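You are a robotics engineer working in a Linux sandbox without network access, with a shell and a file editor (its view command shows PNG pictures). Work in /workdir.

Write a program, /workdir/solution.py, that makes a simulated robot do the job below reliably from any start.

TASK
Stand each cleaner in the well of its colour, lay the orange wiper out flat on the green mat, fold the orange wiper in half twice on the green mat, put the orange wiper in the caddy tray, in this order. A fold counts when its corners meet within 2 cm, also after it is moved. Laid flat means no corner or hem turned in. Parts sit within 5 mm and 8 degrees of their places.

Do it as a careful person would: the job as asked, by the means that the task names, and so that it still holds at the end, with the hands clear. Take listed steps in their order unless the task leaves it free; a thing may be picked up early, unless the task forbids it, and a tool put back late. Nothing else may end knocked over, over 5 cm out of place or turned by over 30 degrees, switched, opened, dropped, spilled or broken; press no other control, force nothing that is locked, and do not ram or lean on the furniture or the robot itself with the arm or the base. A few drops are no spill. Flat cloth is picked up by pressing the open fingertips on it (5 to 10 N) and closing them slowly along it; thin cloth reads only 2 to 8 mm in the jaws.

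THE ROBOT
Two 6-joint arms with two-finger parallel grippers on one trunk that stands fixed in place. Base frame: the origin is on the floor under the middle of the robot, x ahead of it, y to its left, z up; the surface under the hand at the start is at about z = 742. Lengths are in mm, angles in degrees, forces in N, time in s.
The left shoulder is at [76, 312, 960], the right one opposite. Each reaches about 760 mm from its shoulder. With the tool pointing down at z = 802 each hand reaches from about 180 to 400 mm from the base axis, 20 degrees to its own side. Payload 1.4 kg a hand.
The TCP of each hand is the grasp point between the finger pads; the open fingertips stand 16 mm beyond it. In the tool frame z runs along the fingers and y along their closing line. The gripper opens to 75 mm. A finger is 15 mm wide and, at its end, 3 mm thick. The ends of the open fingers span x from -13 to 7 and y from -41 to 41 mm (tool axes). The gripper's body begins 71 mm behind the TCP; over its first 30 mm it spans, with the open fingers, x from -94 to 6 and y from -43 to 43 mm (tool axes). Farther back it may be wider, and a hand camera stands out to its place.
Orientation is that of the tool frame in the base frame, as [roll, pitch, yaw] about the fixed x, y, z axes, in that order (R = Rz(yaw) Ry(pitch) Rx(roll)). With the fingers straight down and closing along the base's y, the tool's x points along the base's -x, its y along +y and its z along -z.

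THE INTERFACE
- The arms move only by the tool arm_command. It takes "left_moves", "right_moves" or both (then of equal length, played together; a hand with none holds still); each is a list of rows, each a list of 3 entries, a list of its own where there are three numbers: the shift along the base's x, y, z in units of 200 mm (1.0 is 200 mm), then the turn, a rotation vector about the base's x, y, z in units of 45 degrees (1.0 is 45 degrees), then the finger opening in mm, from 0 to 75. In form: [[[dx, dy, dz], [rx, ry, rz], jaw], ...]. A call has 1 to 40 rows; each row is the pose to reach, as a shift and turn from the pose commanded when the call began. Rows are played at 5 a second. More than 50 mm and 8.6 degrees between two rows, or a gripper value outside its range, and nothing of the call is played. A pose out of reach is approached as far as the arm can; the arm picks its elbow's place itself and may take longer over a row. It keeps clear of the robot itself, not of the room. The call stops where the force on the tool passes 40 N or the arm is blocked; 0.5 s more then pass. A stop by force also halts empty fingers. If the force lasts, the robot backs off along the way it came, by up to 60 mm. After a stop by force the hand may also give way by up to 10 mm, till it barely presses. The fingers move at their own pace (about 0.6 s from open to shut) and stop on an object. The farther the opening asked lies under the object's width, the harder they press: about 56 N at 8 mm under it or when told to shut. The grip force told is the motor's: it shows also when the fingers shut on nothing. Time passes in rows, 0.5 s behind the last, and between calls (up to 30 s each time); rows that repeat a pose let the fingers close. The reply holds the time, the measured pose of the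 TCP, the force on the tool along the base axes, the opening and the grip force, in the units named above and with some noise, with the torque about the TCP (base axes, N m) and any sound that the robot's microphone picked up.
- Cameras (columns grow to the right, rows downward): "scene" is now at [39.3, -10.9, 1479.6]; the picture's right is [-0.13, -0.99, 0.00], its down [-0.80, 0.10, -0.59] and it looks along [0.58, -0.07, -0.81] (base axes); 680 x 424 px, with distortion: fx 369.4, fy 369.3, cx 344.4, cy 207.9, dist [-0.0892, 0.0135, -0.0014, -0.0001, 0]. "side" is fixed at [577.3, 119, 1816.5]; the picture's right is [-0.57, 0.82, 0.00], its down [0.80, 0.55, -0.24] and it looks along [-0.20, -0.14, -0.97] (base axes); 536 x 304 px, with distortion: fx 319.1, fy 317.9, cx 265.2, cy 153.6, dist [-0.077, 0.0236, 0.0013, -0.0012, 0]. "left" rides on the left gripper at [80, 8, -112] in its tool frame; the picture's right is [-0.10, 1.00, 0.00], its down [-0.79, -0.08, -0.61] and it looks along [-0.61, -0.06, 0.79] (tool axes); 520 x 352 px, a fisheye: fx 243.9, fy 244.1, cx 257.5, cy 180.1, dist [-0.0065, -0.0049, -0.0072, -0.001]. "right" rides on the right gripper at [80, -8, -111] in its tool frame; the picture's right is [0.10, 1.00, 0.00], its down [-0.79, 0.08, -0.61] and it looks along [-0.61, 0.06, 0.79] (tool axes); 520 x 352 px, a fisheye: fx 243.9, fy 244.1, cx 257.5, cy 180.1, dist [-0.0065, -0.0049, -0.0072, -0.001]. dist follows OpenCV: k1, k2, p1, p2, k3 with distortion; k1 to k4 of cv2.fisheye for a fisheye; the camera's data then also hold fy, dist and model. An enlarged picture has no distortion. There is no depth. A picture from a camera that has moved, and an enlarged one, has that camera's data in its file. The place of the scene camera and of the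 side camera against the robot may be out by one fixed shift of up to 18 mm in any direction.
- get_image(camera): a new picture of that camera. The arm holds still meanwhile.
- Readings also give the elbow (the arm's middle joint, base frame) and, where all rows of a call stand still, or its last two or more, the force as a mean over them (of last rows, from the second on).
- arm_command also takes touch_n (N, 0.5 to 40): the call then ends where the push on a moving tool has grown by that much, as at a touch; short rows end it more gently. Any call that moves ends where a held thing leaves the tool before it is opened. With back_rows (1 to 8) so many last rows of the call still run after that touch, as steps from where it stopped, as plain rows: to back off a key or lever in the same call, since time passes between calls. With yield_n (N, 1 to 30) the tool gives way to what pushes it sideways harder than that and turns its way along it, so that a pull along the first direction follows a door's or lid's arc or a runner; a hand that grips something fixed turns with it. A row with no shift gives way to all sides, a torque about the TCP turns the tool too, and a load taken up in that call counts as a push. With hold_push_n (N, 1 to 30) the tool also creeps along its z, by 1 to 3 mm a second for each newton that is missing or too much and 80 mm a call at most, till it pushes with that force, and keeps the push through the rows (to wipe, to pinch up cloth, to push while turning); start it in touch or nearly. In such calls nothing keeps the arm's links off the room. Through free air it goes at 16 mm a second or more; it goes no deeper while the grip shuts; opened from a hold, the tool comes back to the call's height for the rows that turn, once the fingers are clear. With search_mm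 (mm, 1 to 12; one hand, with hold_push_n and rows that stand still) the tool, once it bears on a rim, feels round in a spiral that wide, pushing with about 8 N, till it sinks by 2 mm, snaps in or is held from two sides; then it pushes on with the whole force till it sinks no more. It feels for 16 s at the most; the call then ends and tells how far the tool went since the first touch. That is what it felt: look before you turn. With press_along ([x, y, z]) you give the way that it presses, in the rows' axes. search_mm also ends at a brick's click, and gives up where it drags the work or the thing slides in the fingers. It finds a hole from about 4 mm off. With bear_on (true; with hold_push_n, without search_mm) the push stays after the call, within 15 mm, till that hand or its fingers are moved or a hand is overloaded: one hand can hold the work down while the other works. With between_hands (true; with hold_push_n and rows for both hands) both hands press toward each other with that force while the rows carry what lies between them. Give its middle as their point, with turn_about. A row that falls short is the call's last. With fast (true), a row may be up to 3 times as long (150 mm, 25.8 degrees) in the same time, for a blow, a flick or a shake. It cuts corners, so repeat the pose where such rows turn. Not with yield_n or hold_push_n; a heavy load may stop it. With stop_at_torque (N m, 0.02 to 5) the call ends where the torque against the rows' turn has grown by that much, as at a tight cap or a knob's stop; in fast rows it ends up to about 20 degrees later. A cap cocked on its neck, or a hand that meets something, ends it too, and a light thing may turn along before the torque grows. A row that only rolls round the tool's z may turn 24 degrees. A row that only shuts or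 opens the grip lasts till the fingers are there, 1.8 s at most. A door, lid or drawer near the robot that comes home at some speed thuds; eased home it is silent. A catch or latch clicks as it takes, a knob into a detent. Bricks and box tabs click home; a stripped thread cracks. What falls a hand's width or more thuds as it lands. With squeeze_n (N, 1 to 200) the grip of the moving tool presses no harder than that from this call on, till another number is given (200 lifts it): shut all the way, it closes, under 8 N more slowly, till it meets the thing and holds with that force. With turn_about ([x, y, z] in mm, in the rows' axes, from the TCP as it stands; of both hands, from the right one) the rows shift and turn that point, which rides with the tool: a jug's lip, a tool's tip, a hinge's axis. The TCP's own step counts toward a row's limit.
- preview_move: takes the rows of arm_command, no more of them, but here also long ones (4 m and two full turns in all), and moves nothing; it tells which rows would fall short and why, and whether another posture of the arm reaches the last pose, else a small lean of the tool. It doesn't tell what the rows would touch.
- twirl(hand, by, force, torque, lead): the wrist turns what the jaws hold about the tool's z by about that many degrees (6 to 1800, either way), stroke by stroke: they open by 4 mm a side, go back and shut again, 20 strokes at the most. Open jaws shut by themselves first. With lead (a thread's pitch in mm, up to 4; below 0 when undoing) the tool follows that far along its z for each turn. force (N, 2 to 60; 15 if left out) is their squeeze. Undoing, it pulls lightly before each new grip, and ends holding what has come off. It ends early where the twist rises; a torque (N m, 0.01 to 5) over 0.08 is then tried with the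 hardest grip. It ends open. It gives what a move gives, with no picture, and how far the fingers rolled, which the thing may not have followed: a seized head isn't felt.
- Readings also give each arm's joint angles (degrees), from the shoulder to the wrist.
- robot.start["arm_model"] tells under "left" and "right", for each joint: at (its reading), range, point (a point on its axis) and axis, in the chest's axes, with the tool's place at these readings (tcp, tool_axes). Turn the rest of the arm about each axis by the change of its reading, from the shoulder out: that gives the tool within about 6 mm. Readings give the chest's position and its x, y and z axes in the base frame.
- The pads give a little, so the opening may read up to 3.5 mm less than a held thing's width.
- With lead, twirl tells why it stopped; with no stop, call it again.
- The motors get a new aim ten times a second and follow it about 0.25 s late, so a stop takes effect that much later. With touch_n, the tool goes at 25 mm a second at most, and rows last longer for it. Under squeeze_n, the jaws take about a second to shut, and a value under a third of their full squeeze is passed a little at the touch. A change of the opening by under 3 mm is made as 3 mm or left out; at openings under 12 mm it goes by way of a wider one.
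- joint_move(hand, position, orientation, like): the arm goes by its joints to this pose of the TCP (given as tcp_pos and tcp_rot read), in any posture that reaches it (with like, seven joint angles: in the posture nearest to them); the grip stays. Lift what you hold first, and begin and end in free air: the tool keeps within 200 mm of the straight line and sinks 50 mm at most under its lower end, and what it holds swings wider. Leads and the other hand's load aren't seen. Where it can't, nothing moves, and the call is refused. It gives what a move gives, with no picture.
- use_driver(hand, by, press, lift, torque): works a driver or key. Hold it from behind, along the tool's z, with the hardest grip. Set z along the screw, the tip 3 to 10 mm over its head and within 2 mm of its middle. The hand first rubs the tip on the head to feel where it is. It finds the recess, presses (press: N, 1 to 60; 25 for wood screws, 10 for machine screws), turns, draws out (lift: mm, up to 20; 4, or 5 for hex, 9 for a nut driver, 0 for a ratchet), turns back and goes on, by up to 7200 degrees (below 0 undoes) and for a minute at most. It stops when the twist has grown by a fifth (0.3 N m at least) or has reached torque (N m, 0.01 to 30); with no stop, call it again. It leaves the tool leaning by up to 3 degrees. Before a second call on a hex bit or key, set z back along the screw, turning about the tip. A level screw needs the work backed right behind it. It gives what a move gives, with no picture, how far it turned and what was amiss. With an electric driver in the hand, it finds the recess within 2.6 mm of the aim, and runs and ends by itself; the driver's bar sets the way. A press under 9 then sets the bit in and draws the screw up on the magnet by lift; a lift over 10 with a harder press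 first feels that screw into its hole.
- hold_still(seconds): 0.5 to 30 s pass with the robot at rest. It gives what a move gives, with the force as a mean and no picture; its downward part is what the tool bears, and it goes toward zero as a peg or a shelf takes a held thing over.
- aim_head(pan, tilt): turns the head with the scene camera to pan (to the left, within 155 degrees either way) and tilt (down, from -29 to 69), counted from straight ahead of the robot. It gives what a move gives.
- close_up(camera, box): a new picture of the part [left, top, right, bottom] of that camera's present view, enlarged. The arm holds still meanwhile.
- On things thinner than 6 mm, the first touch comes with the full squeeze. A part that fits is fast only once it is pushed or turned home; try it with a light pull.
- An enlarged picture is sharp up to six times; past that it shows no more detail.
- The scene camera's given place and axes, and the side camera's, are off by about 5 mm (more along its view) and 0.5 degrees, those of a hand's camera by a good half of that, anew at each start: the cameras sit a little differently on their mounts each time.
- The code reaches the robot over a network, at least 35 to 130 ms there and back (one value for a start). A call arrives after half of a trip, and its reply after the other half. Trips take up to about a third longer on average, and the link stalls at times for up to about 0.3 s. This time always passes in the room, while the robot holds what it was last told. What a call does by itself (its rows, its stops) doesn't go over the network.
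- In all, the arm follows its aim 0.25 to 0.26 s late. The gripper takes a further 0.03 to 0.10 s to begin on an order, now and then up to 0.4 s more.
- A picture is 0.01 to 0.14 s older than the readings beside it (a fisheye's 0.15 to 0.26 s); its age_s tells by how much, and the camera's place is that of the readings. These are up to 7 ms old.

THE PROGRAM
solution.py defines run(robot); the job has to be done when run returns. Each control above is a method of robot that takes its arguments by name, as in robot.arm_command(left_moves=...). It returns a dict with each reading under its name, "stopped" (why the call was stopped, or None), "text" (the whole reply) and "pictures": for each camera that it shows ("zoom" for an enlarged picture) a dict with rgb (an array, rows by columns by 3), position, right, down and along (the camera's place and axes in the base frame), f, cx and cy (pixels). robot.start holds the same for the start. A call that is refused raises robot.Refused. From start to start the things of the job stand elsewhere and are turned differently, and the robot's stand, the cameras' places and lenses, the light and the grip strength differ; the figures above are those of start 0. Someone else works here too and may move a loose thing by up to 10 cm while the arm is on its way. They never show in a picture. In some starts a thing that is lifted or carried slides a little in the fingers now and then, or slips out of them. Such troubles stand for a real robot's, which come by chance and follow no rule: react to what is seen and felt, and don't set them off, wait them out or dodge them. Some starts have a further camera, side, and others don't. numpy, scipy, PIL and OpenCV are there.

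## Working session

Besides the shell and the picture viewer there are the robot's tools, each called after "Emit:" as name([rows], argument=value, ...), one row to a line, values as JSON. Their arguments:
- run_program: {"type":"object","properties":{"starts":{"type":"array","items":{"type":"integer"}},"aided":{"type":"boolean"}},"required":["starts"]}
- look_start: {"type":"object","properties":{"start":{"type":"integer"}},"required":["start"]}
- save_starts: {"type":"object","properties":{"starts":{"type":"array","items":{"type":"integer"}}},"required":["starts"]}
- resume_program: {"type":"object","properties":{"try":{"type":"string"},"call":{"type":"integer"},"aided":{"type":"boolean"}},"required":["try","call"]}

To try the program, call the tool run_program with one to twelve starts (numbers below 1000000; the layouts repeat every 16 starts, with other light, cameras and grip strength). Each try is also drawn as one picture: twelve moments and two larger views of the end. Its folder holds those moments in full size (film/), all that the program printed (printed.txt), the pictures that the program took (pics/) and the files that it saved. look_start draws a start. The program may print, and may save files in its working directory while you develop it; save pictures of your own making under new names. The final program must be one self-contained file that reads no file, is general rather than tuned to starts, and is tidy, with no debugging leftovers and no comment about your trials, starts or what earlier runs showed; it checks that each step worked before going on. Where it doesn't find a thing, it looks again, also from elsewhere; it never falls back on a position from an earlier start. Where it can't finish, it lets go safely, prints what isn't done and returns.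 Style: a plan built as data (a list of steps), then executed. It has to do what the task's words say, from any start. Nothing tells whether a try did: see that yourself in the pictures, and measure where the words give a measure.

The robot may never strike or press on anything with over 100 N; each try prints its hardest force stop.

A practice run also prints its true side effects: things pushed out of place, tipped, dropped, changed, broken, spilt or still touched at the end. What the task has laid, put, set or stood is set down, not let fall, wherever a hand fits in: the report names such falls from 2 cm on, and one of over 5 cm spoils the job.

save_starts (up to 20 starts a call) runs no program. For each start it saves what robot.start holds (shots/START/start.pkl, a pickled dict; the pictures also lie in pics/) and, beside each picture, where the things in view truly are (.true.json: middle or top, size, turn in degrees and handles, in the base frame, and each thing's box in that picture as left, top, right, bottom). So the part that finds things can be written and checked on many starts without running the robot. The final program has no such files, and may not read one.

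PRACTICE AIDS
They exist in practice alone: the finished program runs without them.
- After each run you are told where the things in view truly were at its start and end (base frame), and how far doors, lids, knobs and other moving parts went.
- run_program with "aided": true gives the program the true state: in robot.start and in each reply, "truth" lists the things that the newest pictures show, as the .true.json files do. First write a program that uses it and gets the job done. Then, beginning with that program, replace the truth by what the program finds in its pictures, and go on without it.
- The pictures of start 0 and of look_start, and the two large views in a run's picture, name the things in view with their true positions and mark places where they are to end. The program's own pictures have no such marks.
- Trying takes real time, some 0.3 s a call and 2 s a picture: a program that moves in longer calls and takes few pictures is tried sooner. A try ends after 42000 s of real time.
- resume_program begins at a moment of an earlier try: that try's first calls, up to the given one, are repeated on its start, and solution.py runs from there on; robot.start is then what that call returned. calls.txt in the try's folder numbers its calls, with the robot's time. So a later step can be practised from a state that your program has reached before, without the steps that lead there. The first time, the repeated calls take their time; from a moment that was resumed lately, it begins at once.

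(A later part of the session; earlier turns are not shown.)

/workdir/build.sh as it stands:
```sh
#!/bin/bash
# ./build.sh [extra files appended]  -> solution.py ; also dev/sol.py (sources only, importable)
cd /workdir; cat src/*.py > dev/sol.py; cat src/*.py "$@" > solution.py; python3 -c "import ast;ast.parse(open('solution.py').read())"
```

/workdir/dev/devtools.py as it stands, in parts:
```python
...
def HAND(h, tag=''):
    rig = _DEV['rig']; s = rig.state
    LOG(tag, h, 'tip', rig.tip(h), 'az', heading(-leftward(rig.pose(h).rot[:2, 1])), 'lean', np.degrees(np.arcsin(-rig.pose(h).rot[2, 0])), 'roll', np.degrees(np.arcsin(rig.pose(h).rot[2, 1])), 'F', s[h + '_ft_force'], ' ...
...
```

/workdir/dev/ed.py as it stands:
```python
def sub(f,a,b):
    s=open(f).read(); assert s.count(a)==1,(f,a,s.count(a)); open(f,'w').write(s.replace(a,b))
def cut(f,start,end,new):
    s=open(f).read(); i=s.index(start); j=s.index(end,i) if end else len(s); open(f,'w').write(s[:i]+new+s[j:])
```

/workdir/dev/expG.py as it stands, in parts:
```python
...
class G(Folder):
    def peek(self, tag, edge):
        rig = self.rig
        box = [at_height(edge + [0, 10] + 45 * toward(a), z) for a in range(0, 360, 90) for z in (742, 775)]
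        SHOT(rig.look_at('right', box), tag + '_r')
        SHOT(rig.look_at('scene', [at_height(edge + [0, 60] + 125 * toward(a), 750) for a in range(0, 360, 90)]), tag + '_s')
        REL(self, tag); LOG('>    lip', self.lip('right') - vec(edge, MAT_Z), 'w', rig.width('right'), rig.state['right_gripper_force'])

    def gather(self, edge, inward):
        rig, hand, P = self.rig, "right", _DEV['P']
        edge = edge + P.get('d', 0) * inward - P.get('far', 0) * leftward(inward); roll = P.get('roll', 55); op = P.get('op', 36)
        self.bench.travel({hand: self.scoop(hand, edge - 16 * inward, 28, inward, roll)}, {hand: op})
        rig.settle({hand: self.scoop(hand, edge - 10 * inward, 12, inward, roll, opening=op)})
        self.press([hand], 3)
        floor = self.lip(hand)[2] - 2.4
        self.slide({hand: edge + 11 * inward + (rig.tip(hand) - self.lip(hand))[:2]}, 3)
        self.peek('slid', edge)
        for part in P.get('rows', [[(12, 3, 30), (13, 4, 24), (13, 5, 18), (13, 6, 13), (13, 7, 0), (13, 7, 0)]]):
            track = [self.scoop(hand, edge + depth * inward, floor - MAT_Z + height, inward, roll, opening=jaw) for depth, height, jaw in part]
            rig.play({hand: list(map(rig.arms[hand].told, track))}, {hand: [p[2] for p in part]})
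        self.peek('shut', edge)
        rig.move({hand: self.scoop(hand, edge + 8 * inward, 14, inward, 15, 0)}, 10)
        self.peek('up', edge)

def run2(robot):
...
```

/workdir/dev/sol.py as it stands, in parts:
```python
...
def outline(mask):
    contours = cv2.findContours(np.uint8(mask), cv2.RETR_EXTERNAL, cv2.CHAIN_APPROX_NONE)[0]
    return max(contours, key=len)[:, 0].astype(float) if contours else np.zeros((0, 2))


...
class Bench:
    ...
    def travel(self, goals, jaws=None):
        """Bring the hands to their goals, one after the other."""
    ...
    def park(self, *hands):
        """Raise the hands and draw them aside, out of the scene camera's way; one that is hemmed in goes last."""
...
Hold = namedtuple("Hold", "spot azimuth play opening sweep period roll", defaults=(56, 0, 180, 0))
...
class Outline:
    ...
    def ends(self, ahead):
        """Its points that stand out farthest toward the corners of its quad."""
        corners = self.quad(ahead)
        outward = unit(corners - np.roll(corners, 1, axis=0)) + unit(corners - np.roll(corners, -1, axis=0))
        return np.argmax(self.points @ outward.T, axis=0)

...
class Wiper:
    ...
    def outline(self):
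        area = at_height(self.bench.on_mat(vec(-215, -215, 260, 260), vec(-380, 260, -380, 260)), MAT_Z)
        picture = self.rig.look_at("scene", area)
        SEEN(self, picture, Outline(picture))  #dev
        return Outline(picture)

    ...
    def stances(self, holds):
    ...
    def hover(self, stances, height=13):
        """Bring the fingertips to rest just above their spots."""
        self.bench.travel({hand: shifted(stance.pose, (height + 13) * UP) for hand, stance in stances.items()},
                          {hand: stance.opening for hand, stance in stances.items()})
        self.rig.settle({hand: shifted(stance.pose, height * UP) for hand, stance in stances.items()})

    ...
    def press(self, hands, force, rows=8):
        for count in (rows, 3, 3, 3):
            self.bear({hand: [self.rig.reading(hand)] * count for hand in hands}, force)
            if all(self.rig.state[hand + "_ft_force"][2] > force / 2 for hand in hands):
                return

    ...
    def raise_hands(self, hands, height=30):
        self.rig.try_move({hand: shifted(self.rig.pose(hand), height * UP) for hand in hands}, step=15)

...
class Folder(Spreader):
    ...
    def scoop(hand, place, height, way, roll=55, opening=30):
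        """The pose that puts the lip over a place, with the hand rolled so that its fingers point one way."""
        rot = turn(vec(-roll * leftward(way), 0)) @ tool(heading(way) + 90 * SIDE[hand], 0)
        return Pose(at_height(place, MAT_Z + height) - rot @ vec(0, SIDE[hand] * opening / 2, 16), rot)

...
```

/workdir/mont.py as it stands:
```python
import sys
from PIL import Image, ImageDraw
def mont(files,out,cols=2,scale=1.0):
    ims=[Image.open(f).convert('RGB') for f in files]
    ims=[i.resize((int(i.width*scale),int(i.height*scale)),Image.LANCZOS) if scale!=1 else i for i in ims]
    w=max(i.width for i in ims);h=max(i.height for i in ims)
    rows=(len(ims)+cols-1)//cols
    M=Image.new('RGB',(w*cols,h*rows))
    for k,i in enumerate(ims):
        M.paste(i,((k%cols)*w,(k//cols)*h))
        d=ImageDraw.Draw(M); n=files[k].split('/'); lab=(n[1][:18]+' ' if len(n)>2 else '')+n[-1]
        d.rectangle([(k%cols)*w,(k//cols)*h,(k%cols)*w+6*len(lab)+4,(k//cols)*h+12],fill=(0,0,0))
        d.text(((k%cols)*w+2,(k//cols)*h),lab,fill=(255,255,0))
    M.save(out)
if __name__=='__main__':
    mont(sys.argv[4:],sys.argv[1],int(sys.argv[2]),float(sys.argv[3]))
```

View /workdir/v/m.png

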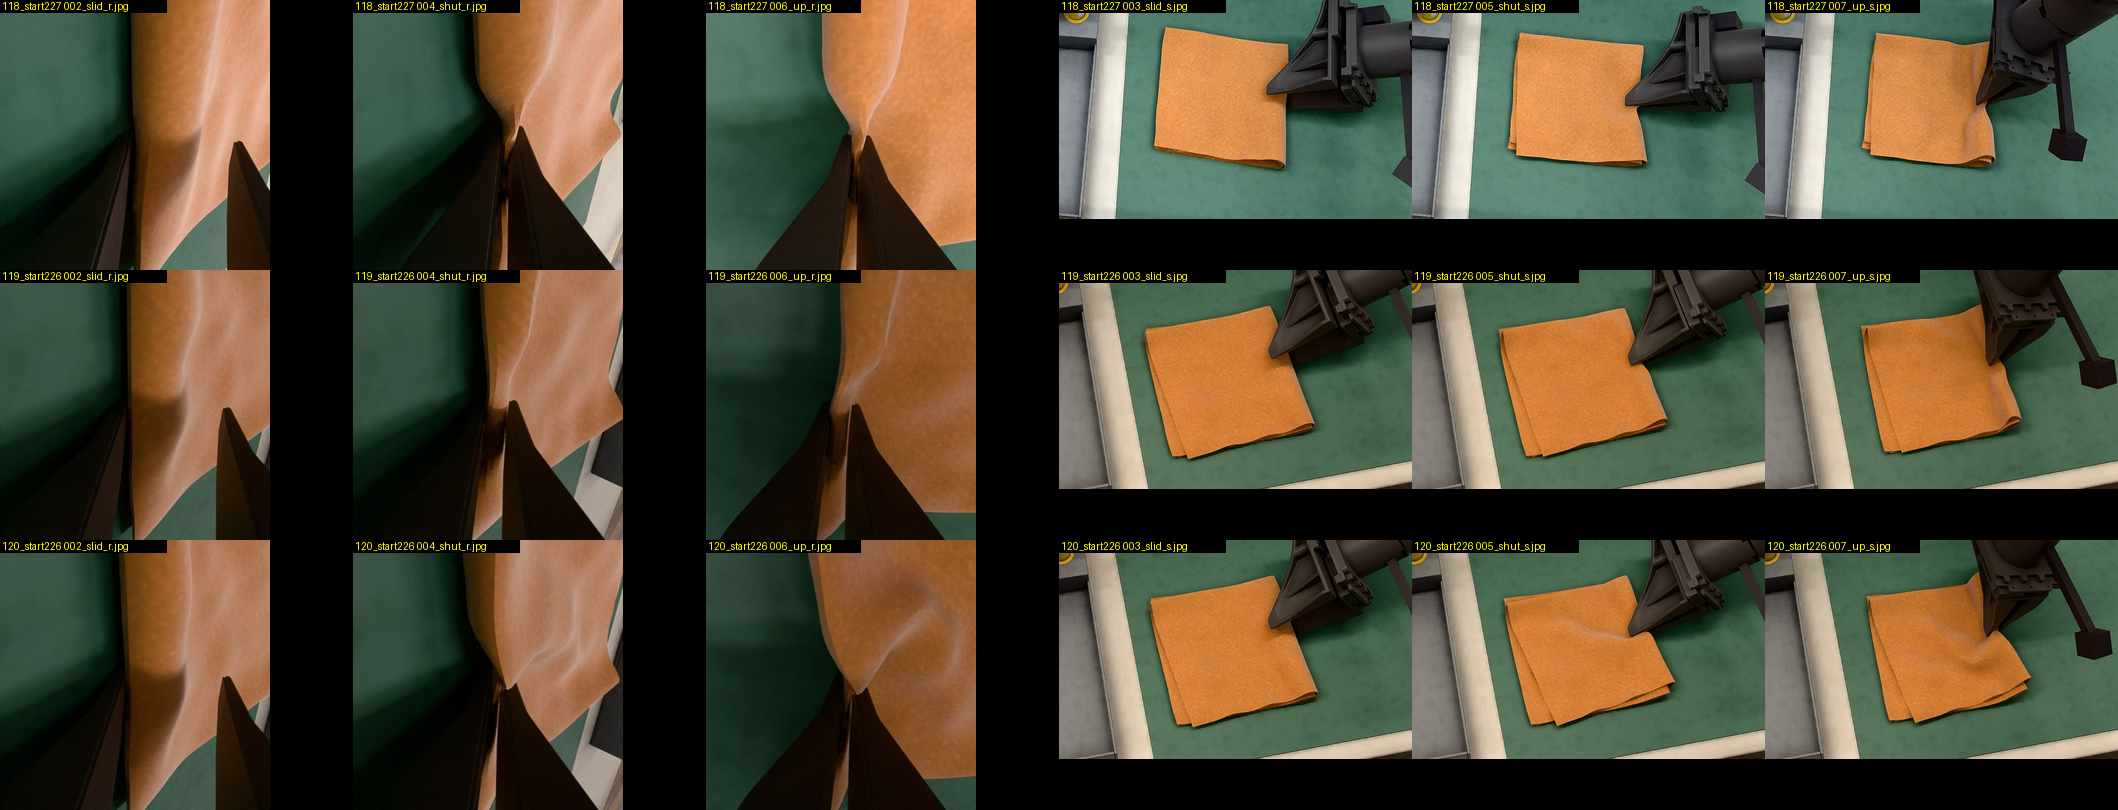

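```bash
cd /workdir; printf 'd=-5,tray=1\nd=-5,tray=1\n' > dev/queue.txt
```

```text
(no output)
```

Emit:
resume_program(try="116_start227", call=489, aided=true)

```text
start 227: the program ran to its end; ended at 1041 s after 38 calls; force stops 0; side effects: none; picture: runs/121_start227/film.png
truly, at the start (base frame, mm): contact cleaner can middle [503.0, 42.0, 802.0], turned 78.0 degrees; alcohol bottle middle [603.0, 73.0, 790.0], turned 135.0 degrees; swab tube middle [517.0, 159.0, 785.0], turned -176.0 degrees; grease pen middle [502.0, 112.0, 795.0], turned -76.0 degrees; orange wiper middle [415.0, -214.0, 759.0], its own corners [[509.0, -150.0, 743.0], [477.0, -241.0, 743.0], [357.0, -245.0, 743.0], [383.0, -133.0, 766.0]], 29% lying open; green mat top [360.0, -195.0, 742.0], turned 90.0 degrees; caddy tray top [294.0, 130.0, 744.0], turned 90.0 degrees; blue lead middle [294.0, 433.0, 743.0]; brown lead middle [294.0, 535.0, 743.0]; black lead middle [294.0, 331.0, 743.0]; blue plug middle [422.0, 457.0, 746.0], turned -90.0 degrees; blue plug middle [422.0, 409.0, 746.0], turned -90.0 degrees; brown plug middle [422.0, 511.0, 746.0], turned -90.0 degrees; black plug middle [422.0, 355.0, 746.0], turned -90.0 degrees; brown plug middle [422.0, 559.0, 746.0], turned -90.0 degrees; black plug middle [422.0, 307.0, 746.0], turned -90.0 degrees
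truly, at the end (base frame, mm): contact cleaner can middle [423.0, 198.0, 807.0], turned 18.0 degrees; alcohol bottle middle [424.0, 144.0, 795.0], turned 74.0 degrees; swab tube middle [422.0, 96.0, 790.0], turned -96.0 degrees; grease pen middle [423.0, 57.0, 800.0], turned -170.0 degrees; orange wiper middle [286.0, 130.0, 749.0], its own corners [[338.0, 44.0, 752.0], [330.0, 43.0, 756.0], [353.0, 58.0, 750.0], [340.0, 47.0, 745.0]], 26% lying open; green mat top [360.0, -195.0, 742.0], turned 90.0 degrees; caddy tray top [294.0, 130.0, 744.0], turned 90.0 degrees; brown lead middle [294.0, 535.0, 743.0]; blue lead middle [294.0, 433.0, 743.0]; brown plug middle [422.0, 511.0, 746.0], turned -90.0 degrees; blue plug middle [422.0, 457.0, 746.0], turned -90.0 degrees; brown plug middle [422.0, 559.0, 746.0], turned -90.0 degrees; blue plug middle [422.0, 409.0, 746.0], turned -90.0 degrees; black plug middle [422.0, 355.0, 746.0], turned -90.0 degrees; black lead middle [294.0, 331.0, 743.0]; blue work t-shirt middle [374.0, -716.0, 786.0], its own corners (two of the hem, then the upper outer ends) [[472.0, -759.0, 742.0], [440.0, -740.0, 741.0], [470.0, -676.0, 770.0], [470.0, -691.0, 744.0]], the middle of its top edge [315.0, -695.0, 819.0], 12% lying open
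```

Emit:
resume_program(try="116_start226", call=372, aided=true)

```text
start 226: the program ran to its end; ended at 732 s after 37 calls; force stops 0; side effects: none; picture: runs/122_start226/film.png
truly, at the start (base frame, mm): contact cleaner can middle [621.0, 71.0, 802.0], turned 49.0 degrees; alcohol bottle middle [662.0, -186.0, 790.0], turned -121.0 degrees; swab tube middle [610.0, -21.0, 785.0], turned -82.0 degrees; grease pen middle [540.0, 108.0, 795.0], turned -113.0 degrees; orange wiper middle [430.0, -224.0, 759.0], its own corners [[546.0, -219.0, 745.0], [480.0, -278.0, 743.0], [341.0, -205.0, 744.0], [394.0, -110.0, 752.0]], 30% lying open; green mat top [410.0, -245.0, 742.0], turned 90.0 degrees; caddy tray top [344.0, 80.0, 744.0], turned 90.0 degrees; blue lead middle [344.0, 383.0, 743.0]; brown lead middle [344.0, 485.0, 743.0]; black lead middle [344.0, 281.0, 743.0]; blue plug middle [472.0, 407.0, 746.0], turned -90.0 degrees; brown plug middle [472.0, 461.0, 746.0], turned -90.0 degrees; blue plug middle [472.0, 359.0, 746.0], turned -90.0 degrees; brown plug middle [472.0, 509.0, 746.0], turned -90.0 degrees; black plug middle [472.0, 305.0, 746.0], turned -90.0 degrees; black plug middle [472.0, 257.0, 746.0], turned -90.0 degrees
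truly, at the end (base frame, mm): contact cleaner can middle [473.0, 147.0, 807.0], turned 11.0 degrees; alcohol bottle middle [474.0, 95.0, 795.0], turned -93.0 degrees; swab tube middle [474.0, 47.0, 790.0], turned -32.0 degrees; grease pen middle [474.0, 8.0, 800.0], turned -45.0 degrees; orange wiper middle [346.0, 69.0, 749.0], its own corners [[412.0, -8.0, 751.0], [413.0, -4.0, 746.0], [412.0, -4.0, 745.0], [417.0, 14.0, 751.0]], 26% lying open; green mat top [410.0, -245.0, 742.0], turned 90.0 degrees; caddy tray top [344.0, 80.0, 744.0], turned 90.0 degrees; brown lead middle [344.0, 485.0, 743.0]; blue lead middle [344.0, 383.0, 743.0]; brown plug middle [472.0, 509.0, 746.0], turned -90.0 degrees; brown plug middle [472.0, 461.0, 746.0], turned -90.0 degrees; blue plug middle [472.0, 407.0, 746.0], turned -90.0 degrees; blue plug middle [472.0, 359.0, 746.0], turned -90.0 degrees; black lead middle [344.0, 281.0, 743.0]; black plug middle [472.0, 305.0, 746.0], turned -90.0 degrees; blue work t-shirt middle [424.0, -766.0, 786.0], its own corners (two of the hem, then the upper outer ends) [[522.0, -809.0, 742.0], [490.0, -790.0, 741.0], [520.0, -726.0, 770.0], [520.0, -741.0, 744.0]], the middle of its top edge [365.0, -745.0, 819.0], 12% lying open
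```

```bash
cd /workdir; for r in 121 122; do grep -E '> ' runs/${r}_start*/dev.log | cut -c1-150; done; python mont.py v/m.png 6 0.52 $(for r in 121 122; do ls runs/${r}_start*/my/*_r.jpg; ls runs/${r}_start*/my/*up_s.jpg runs/${r}_start*/my/*tow.jpg runs/${r}_start*/my/*tray.jpg; done)
```

```text
[0 t993] > {'d': -5, 'tray': 1}
[1 t993] > begin 10 [[0, 2, 5], [6, 1, 8], [2, 3, 9]] [269. -46. 743.] 767.0
[9 t1003] > slid 10 [[0, 2, 5], [6, 1, 8], [2, 3, 9]] [269. -46. 743.] 767.0
[9 t1003] >    lip [1.1 8.8 4.3] w 36.1 0.2
[12 t1005] > shut 26 [[0, 2, 5], [7, 1, 10], [-12, -17, 6]] [269. -46. 743.] 771.0
[12 t1005] >    lip [ 0.9 16.1  9.6] w 3.0 59.6
[15 t1007] > up 26 [[1, 3, 5], [8, 1, 10], [-11, -17, 6]] [269. -47. 743.] 783.0
[15 t1007] >    lip [ 0.  12.4 13.2] w 3.2 60.2
[35 t1040] > tray 28 [[-2, -3, 7], [-10, -4, 11], [13, 11, 5]] [332.  46. 745.] 763.0
[0 t689] > {'d': -5, 'tray': 1}
[1 t689] > begin 16 [[-2, -4, 1], [-1, 2, 5], [-6, -13, 5]] [265. -91. 743.] 763.0
[8 t697] > slid 16 [[-2, -4, 1], [-1, 2, 5], [-6, -13, 5]] [265. -91. 743.] 763.0
[8 t697] >    lip [ 0.2  9.8 -0.3] w 35.9 0.1
[11 t699] > shut 29 [[-1, -3, 1], [0, 3, 6], [-9, -25, 6]] [265. -92. 743.] 766.0
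[11 t699] >    lip [ 0.6 16.4  3.7] w 3.8 21.5
[14 t701] > up 30 [[-1, -3, 1], [0, 3, 5], [-10, -25, 7]] [267. -93. 743.] 772.0
[14 t701] >    lip [ 0.1 19.  15.4] w 3.4 53.9
[34 t732] > tray 23 [[1, 0, 1], [0, -4, 6], [5, 18, 6]] [410.  -8. 745.] 767.0
```

View /workdir/v/m.png

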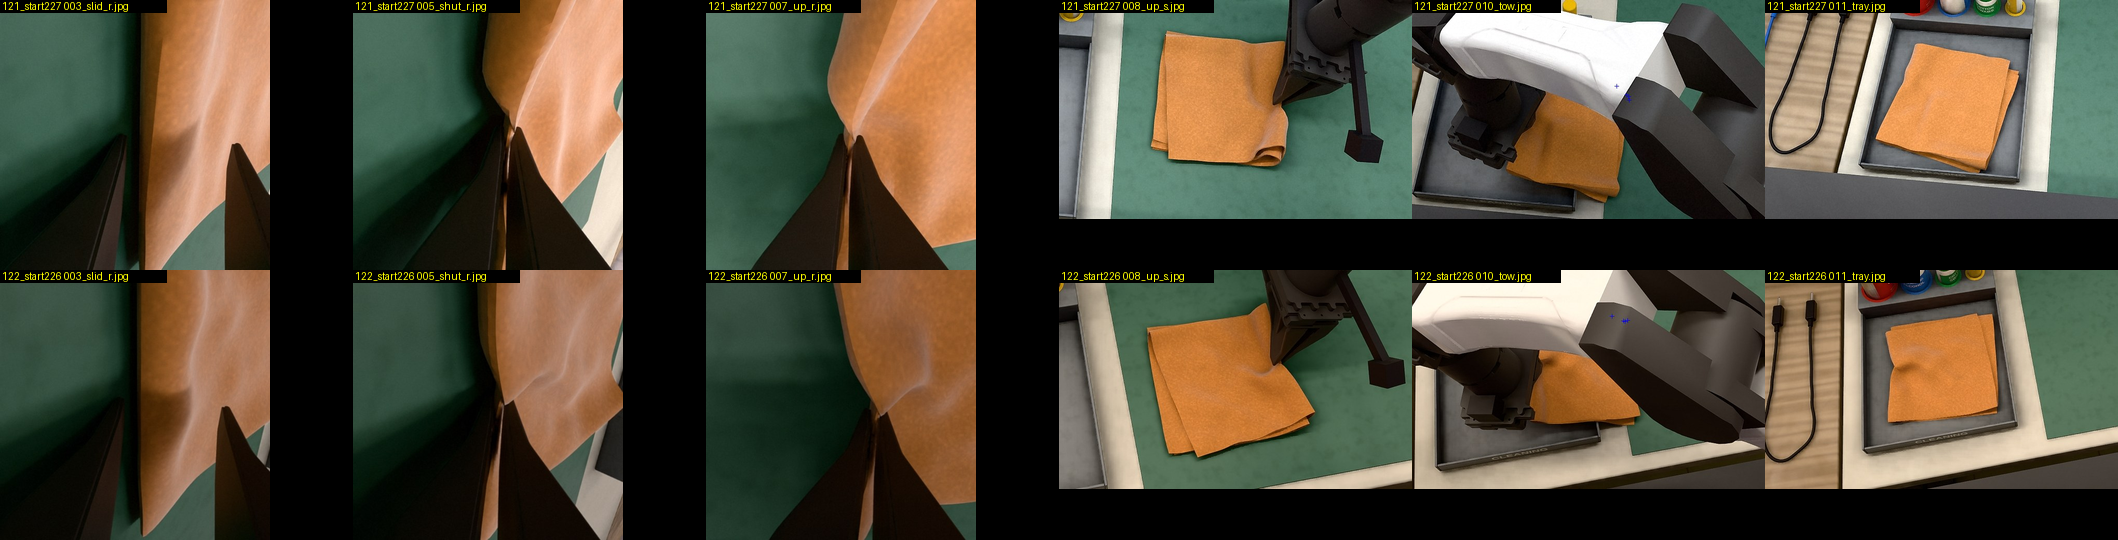

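```bash
cd /workdir; cat > dev/e1.py <<'E'
from ed import *
f='dev/expG.py'
sub(f, "        self.bench.travel({hand: self.scoop(hand, edge - 16 * inward, 28, inward, roll)}, {hand: op})\n",
"""        if P.get('pin'):
            shape = self.outline()
            self.hover(self.stances({"left": Hold(shape[shape.ends(0)[3]] + P['pin'], 0, 60, 10)}), 32)
            self.press(["left"], 5, 14); HAND('left', '> pin')
        self.bench.travel({hand: self.scoop(hand, edge - 16 * inward, 28, inward, roll)}, {hand: op})
""")
sub(f, "        self.peek('shut', edge)\n", """        self.peek('shut', edge)
        if P.get('pin'):
            HAND('left', '> pin'); self.raise_hands(["left"], 40); self.bench.park("left")
""")
E
PYTHONPATH=dev python dev/e1.py; ./build.sh dev/devtools.py dev/setup.py dev/expG.py; printf 'd=-5,tray=1,pin=(16,-24)\nd=-5,tray=1,pin=(16,-24)\n' > dev/queue.txt
```

```text
(no output)
```

Emit:
resume_program(try="116_start227", call=489, aided=true)

```text
start 227: the program ran to its end; ended at 1062 s after 46 calls; force stops 0; side effects: none; picture: runs/123_start227/film.png
truly, at the start (base frame, mm): contact cleaner can middle [503.0, 42.0, 802.0], turned 78.0 degrees; alcohol bottle middle [603.0, 73.0, 790.0], turned 135.0 degrees; swab tube middle [517.0, 159.0, 785.0], turned -176.0 degrees; grease pen middle [502.0, 112.0, 795.0], turned -76.0 degrees; orange wiper middle [415.0, -214.0, 759.0], its own corners [[509.0, -150.0, 743.0], [477.0, -241.0, 743.0], [357.0, -245.0, 743.0], [383.0, -133.0, 766.0]], 29% lying open; green mat top [360.0, -195.0, 742.0], turned 90.0 degrees; caddy tray top [294.0, 130.0, 744.0], turned 90.0 degrees; blue lead middle [294.0, 433.0, 743.0]; brown lead middle [294.0, 535.0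, 743.0]; black lead middle [294.0, 331.0, 743.0]; blue plug middle [422.0, 457.0, 746.0], turned -90.0 degrees; blue plug middle [422.0, 409.0, 746.0], turned -90.0 degrees; brown plug middle [422.0, 511.0, 746.0], turned -90.0 degrees; black plug middle [422.0, 355.0, 746.0], turned -90.0 degrees; brown plug middle [422.0, 559.0, 746.0], turned -90.0 degrees; black plug middle [422.0, 307.0, 746.0], turned -90.0 degrees
truly, at the end (base frame, mm): contact cleaner can middle [423.0, 198.0, 807.0], turned 18.0 degrees; alcohol bottle middle [424.0, 144.0, 795.0], turned 74.0 degrees; swab tube middle [422.0, 96.0, 790.0], turned -96.0 degrees; grease pen middle [423.0, 57.0, 800.0], turned -170.0 degrees; orange wiper middle [291.0, 129.0, 750.0], its own corners [[345.0, 45.0, 751.0], [338.0, 46.0, 755.0], [351.0, 51.0, 754.0], [346.0, 47.0, 745.0]], 25% lying open; green mat top [360.0, -195.0, 742.0], turned 90.0 degrees; caddy tray top [294.0, 130.0, 744.0], turned 90.0 degrees; brown lead middle [294.0, 535.0, 743.0]; blue lead middle [294.0, 433.0, 743.0]; brown plug middle [422.0, 511.0, 746.0], turned -90.0 degrees; blue plug middle [422.0, 457.0, 746.0], turned -90.0 degrees; brown plug middle [422.0, 559.0, 746.0], turned -90.0 degrees; blue plug middle [422.0, 409.0, 746.0], turned -90.0 degrees; black lead middle [294.0, 331.0, 743.0]; black plug middle [422.0, 355.0, 746.0], turned -90.0 degrees; blue work t-shirt middle [374.0, -716.0, 786.0], its own corners (two of the hem, then the upper outer ends) [[472.0, -759.0, 742.0], [440.0, -740.0, 741.0], [470.0, -676.0, 770.0], [470.0, -691.0, 744.0]], the middle of its top edge [315.0, -695.0, 819.0], 12% lying open
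```

Emit:
resume_program(try="122_start226", call=372, aided=true)

```text
start 226: the program ran to its end; ended at 750 s after 47 calls; force stops 0; side effects: none; picture: runs/124_start226/film.png
truly, at the start (base frame, mm): contact cleaner can middle [621.0, 71.0, 802.0], turned 49.0 degrees; alcohol bottle middle [662.0, -186.0, 790.0], turned -121.0 degrees; swab tube middle [610.0, -21.0, 785.0], turned -82.0 degrees; grease pen middle [540.0, 108.0, 795.0], turned -113.0 degrees; orange wiper middle [430.0, -224.0, 759.0], its own corners [[546.0, -219.0, 745.0], [480.0, -278.0, 743.0], [341.0, -205.0, 744.0], [394.0, -110.0, 752.0]], 30% lying open; green mat top [410.0, -245.0, 742.0], turned 90.0 degrees; caddy tray top [344.0, 80.0, 744.0], turned 90.0 degrees; blue lead middle [344.0, 383.0, 743.0]; brown lead middle [344.0, 485.0, 743.0]; black lead middle [344.0, 281.0, 743.0]; blue plug middle [472.0, 407.0, 746.0], turned -90.0 degrees; brown plug middle [472.0, 461.0, 746.0], turned -90.0 degrees; blue plug middle [472.0, 359.0, 746.0], turned -90.0 degrees; brown plug middle [472.0, 509.0, 746.0], turned -90.0 degrees; black plug middle [472.0, 305.0, 746.0], turned -90.0 degrees; black plug middle [472.0, 257.0, 746.0], turned -90.0 degrees
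truly, at the end (base frame, mm): contact cleaner can middle [473.0, 147.0, 807.0], turned 11.0 degrees; alcohol bottle middle [474.0, 95.0, 795.0], turned -93.0 degrees; swab tube middle [474.0, 47.0, 790.0], turned -32.0 degrees; grease pen middle [474.0, 8.0, 800.0], turned -45.0 degrees; orange wiper middle [341.0, 72.0, 749.0], its own corners [[404.0, -8.0, 751.0], [405.0, -4.0, 746.0], [404.0, -4.0, 745.0], [408.0, 12.0, 751.0]], 26% lying open; green mat top [410.0, -245.0, 742.0], turned 90.0 degrees; caddy tray top [344.0, 80.0, 744.0], turned 90.0 degrees; brown lead middle [344.0, 485.0, 743.0]; blue lead middle [344.0, 383.0, 743.0]; brown plug middle [472.0, 509.0, 746.0], turned -90.0 degrees; brown plug middle [472.0, 461.0, 746.0], turned -90.0 degrees; blue plug middle [472.0, 407.0, 746.0], turned -90.0 degrees; blue plug middle [472.0, 359.0, 746.0], turned -90.0 degrees; black lead middle [344.0, 281.0, 743.0]; black plug middle [472.0, 305.0, 746.0], turned -90.0 degrees; blue work t-shirt middle [424.0, -766.0, 786.0], its own corners (two of the hem, then the upper outer ends) [[522.0, -809.0, 742.0], [490.0, -790.0, 741.0], [520.0, -726.0, 770.0], [520.0, -741.0, 744.0]], the middle of its top edge [365.0, -745.0, 819.0], 12% lying open
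```

```bash
cd /workdir; cat > dev/g.sh <<'E'
cd /workdir; for r in "$@"; do grep -E '> |TROUBLE|CRASH' runs/${r}_start*/dev.log | grep -v -E '> (begin|slid)' | cut -d']' -f2- | cut -c1-130; done; python mont.py v/m.png 5 0.5 $(for r in "$@"; do for k in shut_r shut_s up_s tow tray; do ls runs/${r}_start*/my/*$k.jpg; done; done)
E
bash dev/g.sh 123 124
```

```text
 > {'d': -5, 'tray': 1, 'pin': (16, -24)}
 > pin left tip [286.9 -69.8 748.8] az -49.9 lean 0.1 roll 0.1 F [-0.8, 0.4, 5.7] w 10.3 0.0
 >    lip [ 1.5 10.2  4.1] w 36.1 0.1
 > shut 7 [[0, 2, 2], [6, 1, 4], [2, 4, 5]] [269. -46. 743.] 777.0
 >    lip [ 0.9 16.1 10.7] w 3.0 60.2
 > pin left tip [286.9 -69.9 748.8] az -49.9 lean 0.1 roll 0.0 F [-0.7, 1.5, 5.7] w 10.3 0.0
 > up 13 [[0, 2, 5], [6, 0, 9], [-6, -5, 9]] [269. -46. 743.] 777.0
 >    lip [ 1.  16.8 13.8] w 3.2 60.0
 > tray 14 [[-1, -2, 6], [-8, -1, 10], [5, 4, 9]] [338.  46. 745.] 777.0
 > {'d': -5, 'tray': 1, 'pin': (16, -24)}
 > pin left tip [ 280.6 -114.4  747.9] az 0.3 lean -10.3 roll -0.4 F [-1.6, 3.1, 6.1] w 10.0 0.0
 >    lip [ 0.1  9.2 -0.2] w 36.0 0.0
 > shut 17 [[-2, -4, 2], [-1, 2, 3], [-7, -14, 5]] [265. -91. 743.] 766.0
 >    lip [ 0.3 17.8  4.2] w 4.1 20.4
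 > pin left tip [ 280.5 -114.5  747.9] az 0.3 lean -10.3 roll -0.4 F [-2.1, 3.0, 7.1] w 10.0 0.1
 > up 22 [[-2, -3, 1], [-1, 2, 5], [-7, -19, 4]] [267. -92. 743.] 773.0
 >    lip [-0.6 19.8 15. ] w 3.4 54.1
 > tray 20 [[1, 0, 1], [0, -4, 6], [4, 16, 6]] [402.  -8. 745.] 767.0
```

View /workdir/v/m.png

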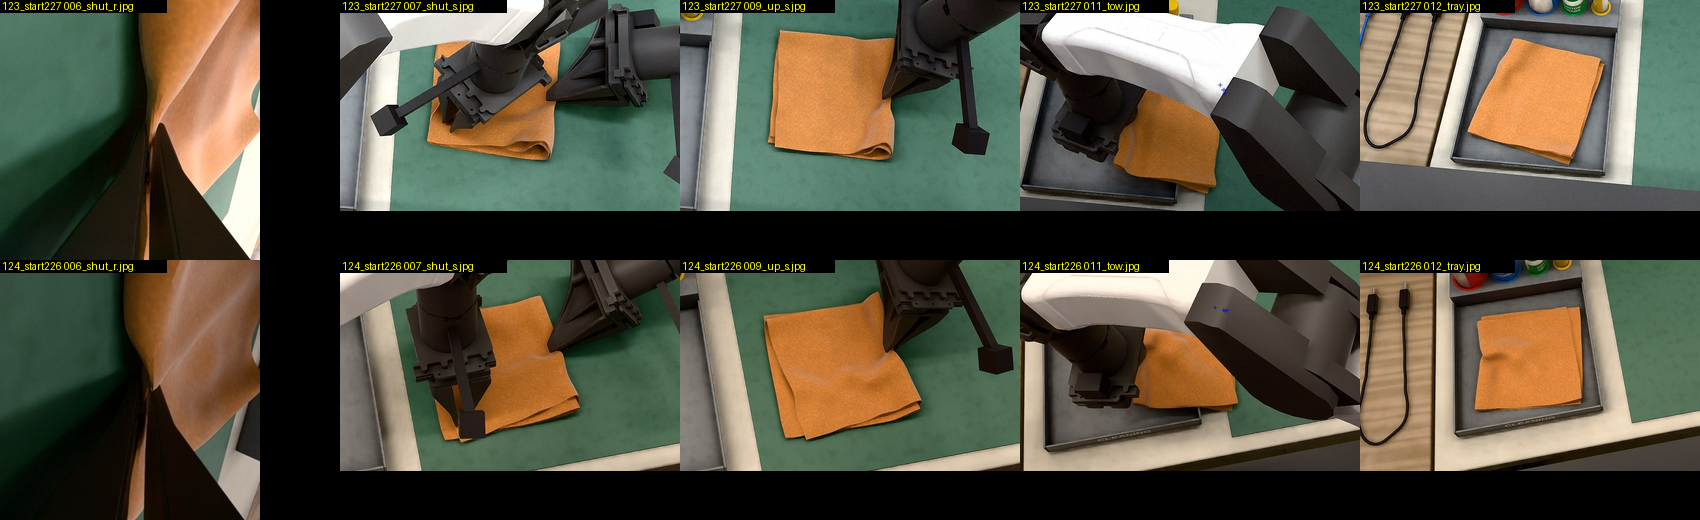

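```bash
cd /workdir; printf 'd=1,tray=1,pin=(16,-24)\nd=1,tray=1,pin=(16,-24)\nd=9,tray=1,pin=(16,-24)\nd=9,tray=1,pin=(16,-24)\n' > dev/queue.txt; cat > dev/e1.py <<'E'
from ed import *
f='dev/expG.py'
sub(f, "edge - 16 * inward", "edge - (16 + P.get('d', 0)) * inward")
sub(f, "edge - 10 * inward", "edge - (10 + P.get('d', 0)) * inward")
E
PYTHONPATH=dev python dev/e1.py; ./build.sh dev/devtools.py dev/setup.py dev/expG.py
```

```text
(no output)
```

Emit:
resume_program(try="123_start227", call=489, aided=true)

```text
start 227: the program ran to its end; ended at 1061 s after 44 calls; force stops 0; side effects: none; picture: runs/125_start227/film.png
truly, at the start (base frame, mm): contact cleaner can middle [503.0, 42.0, 802.0], turned 78.0 degrees; alcohol bottle middle [603.0, 73.0, 790.0], turned 135.0 degrees; swab tube middle [517.0, 159.0, 785.0], turned -176.0 degrees; grease pen middle [502.0, 112.0, 795.0], turned -76.0 degrees; orange wiper middle [415.0, -214.0, 759.0], its own corners [[509.0, -150.0, 743.0], [477.0, -241.0, 743.0], [357.0, -245.0, 743.0], [383.0, -133.0, 766.0]], 29% lying open; green mat top [360.0, -195.0, 742.0], turned 90.0 degrees; caddy tray top [294.0, 130.0, 744.0], turned 90.0 degrees; blue lead middle [294.0, 433.0, 743.0]; brown lead middle [294.0, 535.0, 743.0]; black lead middle [294.0, 331.0, 743.0]; blue plug middle [422.0, 457.0, 746.0], turned -90.0 degrees; blue plug middle [422.0, 409.0, 746.0], turned -90.0 degrees; brown plug middle [422.0, 511.0, 746.0], turned -90.0 degrees; black plug middle [422.0, 355.0, 746.0], turned -90.0 degrees; brown plug middle [422.0, 559.0, 746.0], turned -90.0 degrees; black plug middle [422.0, 307.0, 746.0], turned -90.0 degrees
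truly, at the end (base frame, mm): contact cleaner can middle [423.0, 198.0, 807.0], turned 18.0 degrees; alcohol bottle middle [424.0, 144.0, 795.0], turned 74.0 degrees; swab tube middle [422.0, 96.0, 790.0], turned -96.0 degrees; grease pen middle [423.0, 57.0, 800.0], turned -170.0 degrees; orange wiper middle [287.0, 129.0, 749.0], its own corners [[338.0, 42.0, 751.0], [330.0, 44.0, 755.0], [342.0, 48.0, 751.0], [339.0, 42.0, 745.0]], 25% lying open; green mat top [360.0, -195.0, 742.0], turned 90.0 degrees; caddy tray top [294.0, 130.0, 744.0], turned 90.0 degrees; brown lead middle [294.0, 535.0, 743.0]; blue lead middle [294.0, 433.0, 743.0]; brown plug middle [422.0, 511.0, 746.0], turned -90.0 degrees; blue plug middle [422.0, 457.0, 746.0], turned -90.0 degrees; brown plug middle [422.0, 559.0, 746.0], turned -90.0 degrees; blue plug middle [422.0, 409.0, 746.0], turned -90.0 degrees; black lead middle [294.0, 331.0, 743.0]; black plug middle [422.0, 355.0, 746.0], turned -90.0 degrees; black plug middle [422.0, 307.0, 746.0], turned -90.0 degrees
```

Emit:
resume_program(try="124_start226", call=372, aided=true)

```text
start 226: the program ran to its end; ended at 746 s after 43 calls; force stops 0; side effects: none; picture: runs/126_start226/film.png
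truly, at the start (base frame, mm): contact cleaner can middle [621.0, 71.0, 802.0], turned 49.0 degrees; alcohol bottle middle [662.0, -186.0, 790.0], turned -121.0 degrees; swab tube middle [610.0, -21.0, 785.0], turned -82.0 degrees; grease pen middle [540.0, 108.0, 795.0], turned -113.0 degrees; orange wiper middle [430.0, -224.0, 759.0], its own corners [[546.0, -219.0, 745.0], [480.0, -278.0, 743.0], [341.0, -205.0, 744.0], [394.0, -110.0, 752.0]], 30% lying open; green mat top [410.0, -245.0, 742.0], turned 90.0 degrees; caddy tray top [344.0, 80.0, 744.0], turned 90.0 degrees; blue lead middle [344.0, 383.0, 743.0]; brown lead middle [344.0, 485.0, 743.0]; black lead middle [344.0, 281.0, 743.0]; blue plug middle [472.0, 407.0, 746.0], turned -90.0 degrees; brown plug middle [472.0, 461.0, 746.0], turned -90.0 degrees; blue plug middle [472.0, 359.0, 746.0], turned -90.0 degrees; brown plug middle [472.0, 509.0, 746.0], turned -90.0 degrees; black plug middle [472.0, 305.0, 746.0], turned -90.0 degrees; black plug middle [472.0, 257.0, 746.0], turned -90.0 degrees
truly, at the end (base frame, mm): contact cleaner can middle [473.0, 147.0, 807.0], turned 11.0 degrees; alcohol bottle middle [474.0, 95.0, 795.0], turned -93.0 degrees; swab tube middle [474.0, 47.0, 790.0], turned -32.0 degrees; grease pen middle [474.0, 8.0, 800.0], turned -45.0 degrees; orange wiper middle [349.0, 74.0, 749.0], its own corners [[421.0, 1.0, 751.0], [421.0, 5.0, 747.0], [421.0, 5.0, 745.0], [424.0, 22.0, 750.0]], 26% lying open; green mat top [410.0, -245.0, 742.0], turned 90.0 degrees; caddy tray top [344.0, 80.0, 744.0], turned 90.0 degrees; brown lead middle [344.0, 485.0, 743.0]; blue lead middle [344.0, 383.0, 743.0]; brown plug middle [472.0, 509.0, 746.0], turned -90.0 degrees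; brown plug middle [472.0, 461.0, 746.0], turned -90.0 degrees; blue plug middle [472.0, 407.0, 746.0], turned -90.0 degrees; blue plug middle [472.0, 359.0, 746.0], turned -90.0 degrees; black lead middle [344.0, 281.0, 743.0]; black plug middle [472.0, 305.0, 746.0], turned -90.0 degrees; blue work t-shirt middle [424.0, -766.0, 786.0], its own corners (two of the hem, then the upper outer ends) [[522.0, -809.0, 742.0], [490.0, -790.0, 741.0], [520.0, -726.0, 770.0], [520.0, -741.0, 744.0]], the middle of its top edge [365.0, -745.0, 819.0], 12% lying open
```

Emit:
resume_program(try="123_start227", call=489, aided=true)

```text
start 227: the program ran to its end; ended at 1057 s after 45 calls; force stops 0; side effects: none; picture: runs/127_start227/film.png
truly, at the start (base frame, mm): contact cleaner can middle [503.0, 42.0, 802.0], turned 78.0 degrees; alcohol bottle middle [603.0, 73.0, 790.0], turned 135.0 degrees; swab tube middle [517.0, 159.0, 785.0], turned -176.0 degrees; grease pen middle [502.0, 112.0, 795.0], turned -76.0 degrees; orange wiper middle [415.0, -214.0, 759.0], its own corners [[509.0, -150.0, 743.0], [477.0, -241.0, 743.0], [357.0, -245.0, 743.0], [383.0, -133.0, 766.0]], 29% lying open; green mat top [360.0, -195.0, 742.0], turned 90.0 degrees; caddy tray top [294.0, 130.0, 744.0], turned 90.0 degrees; blue lead middle [294.0, 433.0, 743.0]; brown lead middle [294.0, 535.0, 743.0]; black lead middle [294.0, 331.0, 743.0]; blue plug middle [422.0, 457.0, 746.0], turned -90.0 degrees; blue plug middle [422.0, 409.0, 746.0], turned -90.0 degrees; brown plug middle [422.0, 511.0, 746.0], turned -90.0 degrees; black plug middle [422.0, 355.0, 746.0], turned -90.0 degrees; brown plug middle [422.0, 559.0, 746.0], turned -90.0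 degrees; black plug middle [422.0, 307.0, 746.0], turned -90.0 degrees
truly, at the end (base frame, mm): contact cleaner can middle [423.0, 198.0, 807.0], turned 18.0 degrees; alcohol bottle middle [424.0, 144.0, 795.0], turned 74.0 degrees; swab tube middle [422.0, 96.0, 790.0], turned -96.0 degrees; grease pen middle [423.0, 57.0, 800.0], turned -170.0 degrees; orange wiper middle [295.0, 137.0, 751.0], its own corners [[354.0, 61.0, 750.0], [348.0, 60.0, 754.0], [348.0, 57.0, 756.0], [342.0, 45.0, 745.0]], 24% lying open; green mat top [360.0, -195.0, 742.0], turned 90.0 degrees; caddy tray top [294.0, 130.0, 744.0], turned 90.0 degrees; brown lead middle [294.0, 535.0, 743.0]; blue lead middle [294.0, 433.0, 743.0]; brown plug middle [422.0, 511.0, 746.0], turned -90.0 degrees; blue plug middle [422.0, 457.0, 746.0], turned -90.0 degrees; brown plug middle [422.0, 559.0, 746.0], turned -90.0 degrees; blue plug middle [422.0, 409.0, 746.0], turned -90.0 degrees; black lead middle [294.0, 331.0, 743.0]; black plug middle [422.0, 355.0, 746.0], turned -90.0 degrees; blue work t-shirt middle [374.0, -716.0, 786.0], its own corners (two of the hem, then the upper outer ends) [[472.0, -759.0, 742.0], [440.0, -740.0, 741.0], [470.0, -676.0, 770.0], [470.0, -691.0, 744.0]], the middle of its top edge [315.0, -695.0, 819.0], 12% lying open
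```

Emit:
resume_program(try="124_start226", call=372, aided=true)

```text
start 226: the program ran to its end; ended at 746 s after 43 calls; force stops 0; side effects: none; picture: runs/128_start226/film.png
truly, at the start (base frame, mm): contact cleaner can middle [621.0, 71.0, 802.0], turned 49.0 degrees; alcohol bottle middle [662.0, -186.0, 790.0], turned -121.0 degrees; swab tube middle [610.0, -21.0, 785.0], turned -82.0 degrees; grease pen middle [540.0, 108.0, 795.0], turned -113.0 degrees; orange wiper middle [430.0, -224.0, 759.0], its own corners [[546.0, -219.0, 745.0], [480.0, -278.0, 743.0], [341.0, -205.0, 744.0], [394.0, -110.0, 752.0]], 30% lying open; green mat top [410.0, -245.0, 742.0], turned 90.0 degrees; caddy tray top [344.0, 80.0, 744.0], turned 90.0 degrees; blue lead middle [344.0, 383.0, 743.0]; brown lead middle [344.0, 485.0, 743.0]; black lead middle [344.0, 281.0, 743.0]; blue plug middle [472.0, 407.0, 746.0], turned -90.0 degrees; brown plug middle [472.0, 461.0, 746.0], turned -90.0 degrees; blue plug middle [472.0, 359.0, 746.0], turned -90.0 degrees; brown plug middle [472.0, 509.0, 746.0], turned -90.0 degrees; black plug middle [472.0, 305.0, 746.0], turned -90.0 degrees; black plug middle [472.0, 257.0, 746.0], turned -90.0 degrees
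truly, at the end (base frame, mm): contact cleaner can middle [473.0, 147.0, 807.0], turned 11.0 degrees; alcohol bottle middle [474.0, 95.0, 795.0], turned -93.0 degrees; swab tube middle [474.0, 47.0, 790.0], turned -32.0 degrees; grease pen middle [474.0, 8.0, 800.0], turned -45.0 degrees; orange wiper middle [343.0, 81.0, 749.0], its own corners [[404.0, -1.0, 752.0], [406.0, 5.0, 747.0], [406.0, 5.0, 745.0], [411.0, 21.0, 751.0]], 26% lying open; green mat top [410.0, -245.0, 742.0], turned 90.0 degrees; caddy tray top [344.0, 80.0, 744.0], turned 90.0 degrees; brown lead middle [344.0, 485.0, 743.0]; blue lead middle [344.0, 383.0, 743.0]; brown plug middle [472.0, 509.0, 746.0], turned -90.0 degrees; brown plug middle [472.0, 461.0, 746.0], turned -90.0 degrees; blue plug middle [472.0, 407.0, 746.0], turned -90.0 degrees; blue plug middle [472.0, 359.0, 746.0], turned -90.0 degrees; black lead middle [344.0, 281.0, 743.0]; black plug middle [472.0, 305.0, 746.0], turned -90.0 degrees; blue work t-shirt middle [424.0, -766.0, 786.0], its own corners (two of the hem, then the upper outer ends) [[522.0, -809.0, 742.0], [490.0, -790.0, 741.0], [520.0, -726.0, 770.0], [520.0, -741.0, 744.0]], the middle of its top edge [365.0, -745.0, 819.0], 12% lying open
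```

```bash
bash /workdir/dev/g.sh 125 126 127 128 | grep -v "pin left"
```

```text
 > {'d': 1, 'tray': 1, 'pin': (16, -24)}
 >    lip [ 1.1 10.3  4.5] w 36.1 0.2
 > shut 7 [[1, 2, 1], [6, 1, 3], [2, 3, 5]] [269. -46. 743.] 766.0
 >    lip [ 1.6 15.8 10.7] w 3.5 59.4
 > up 14 [[0, 2, 4], [6, 1, 9], [-6, -5, 4]] [269. -46. 743.] 775.0
 >    lip [ 1.2 19.3 15.8] w 3.5 60.0
 > tray 14 [[-1, 0, 6], [-9, 2, 10], [3, 6, 6]] [331.  41. 745.] 777.0
 > {'d': 1, 'tray': 1, 'pin': (16, -24)}
 >    lip [ 1.5 10.1 -0.1] w 36.0 0.0
 > shut 16 [[-2, -4, 2], [-1, 2, 4], [-7, -13, 5]] [265. -91. 743.] 767.0
 >    lip [-0.7 17.   5.1] w 3.8 15.4
 > up 23 [[-1, -3, 1], [0, 3, 5], [-8, -19, 5]] [268. -96. 743.] 774.0
 >    lip [-0.7 12.4 13.3] w 4.1 15.9
 > tray 21 [[0, 0, 2], [0, -4, 6], [3, 17, 5]] [419.   1. 745.] 768.0
 > {'d': 9, 'tray': 1, 'pin': (16, -24)}
 >    lip [1.3 9.9 4.4] w 36.1 0.1
 > shut 7 [[1, 2, 2], [6, 1, 3], [2, 3, 6]] [269. -46. 743.] 770.0
 >    lip [ 0.7 15.3 11.9] w 3.5 60.0
 > up 12 [[0, 2, 4], [6, 1, 10], [1, 3, 11]] [269. -46. 743.] 777.0
 >    lip [ 0.1 17.4 14.5] w 3.7 59.9
 > tray 21 [[12, 16, 5], [6, 15, 9], [6, 12, 11]] [334.  44. 745.] 777.0
 > {'d': 9, 'tray': 1, 'pin': (16, -24)}
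 >    lip [ 1.6  9.8 -0.1] w 36.0 0.3
 > shut 17 [[-2, -4, 2], [-1, 2, 4], [-7, -14, 5]] [265. -91. 743.] 766.0
 >    lip [-0.8 15.8  3.8] w 4.1 19.4
 > up 23 [[-2, -3, 1], [-1, 3, 5], [-9, -19, 4]] [268. -95. 743.] 784.0
 >    lip [-0.4 10.7 13.9] w 4.1 19.9
 > tray 23 [[0, 0, 2], [-2, -6, 7], [5, 16, 6]] [404.   1. 745.] 767.0
```

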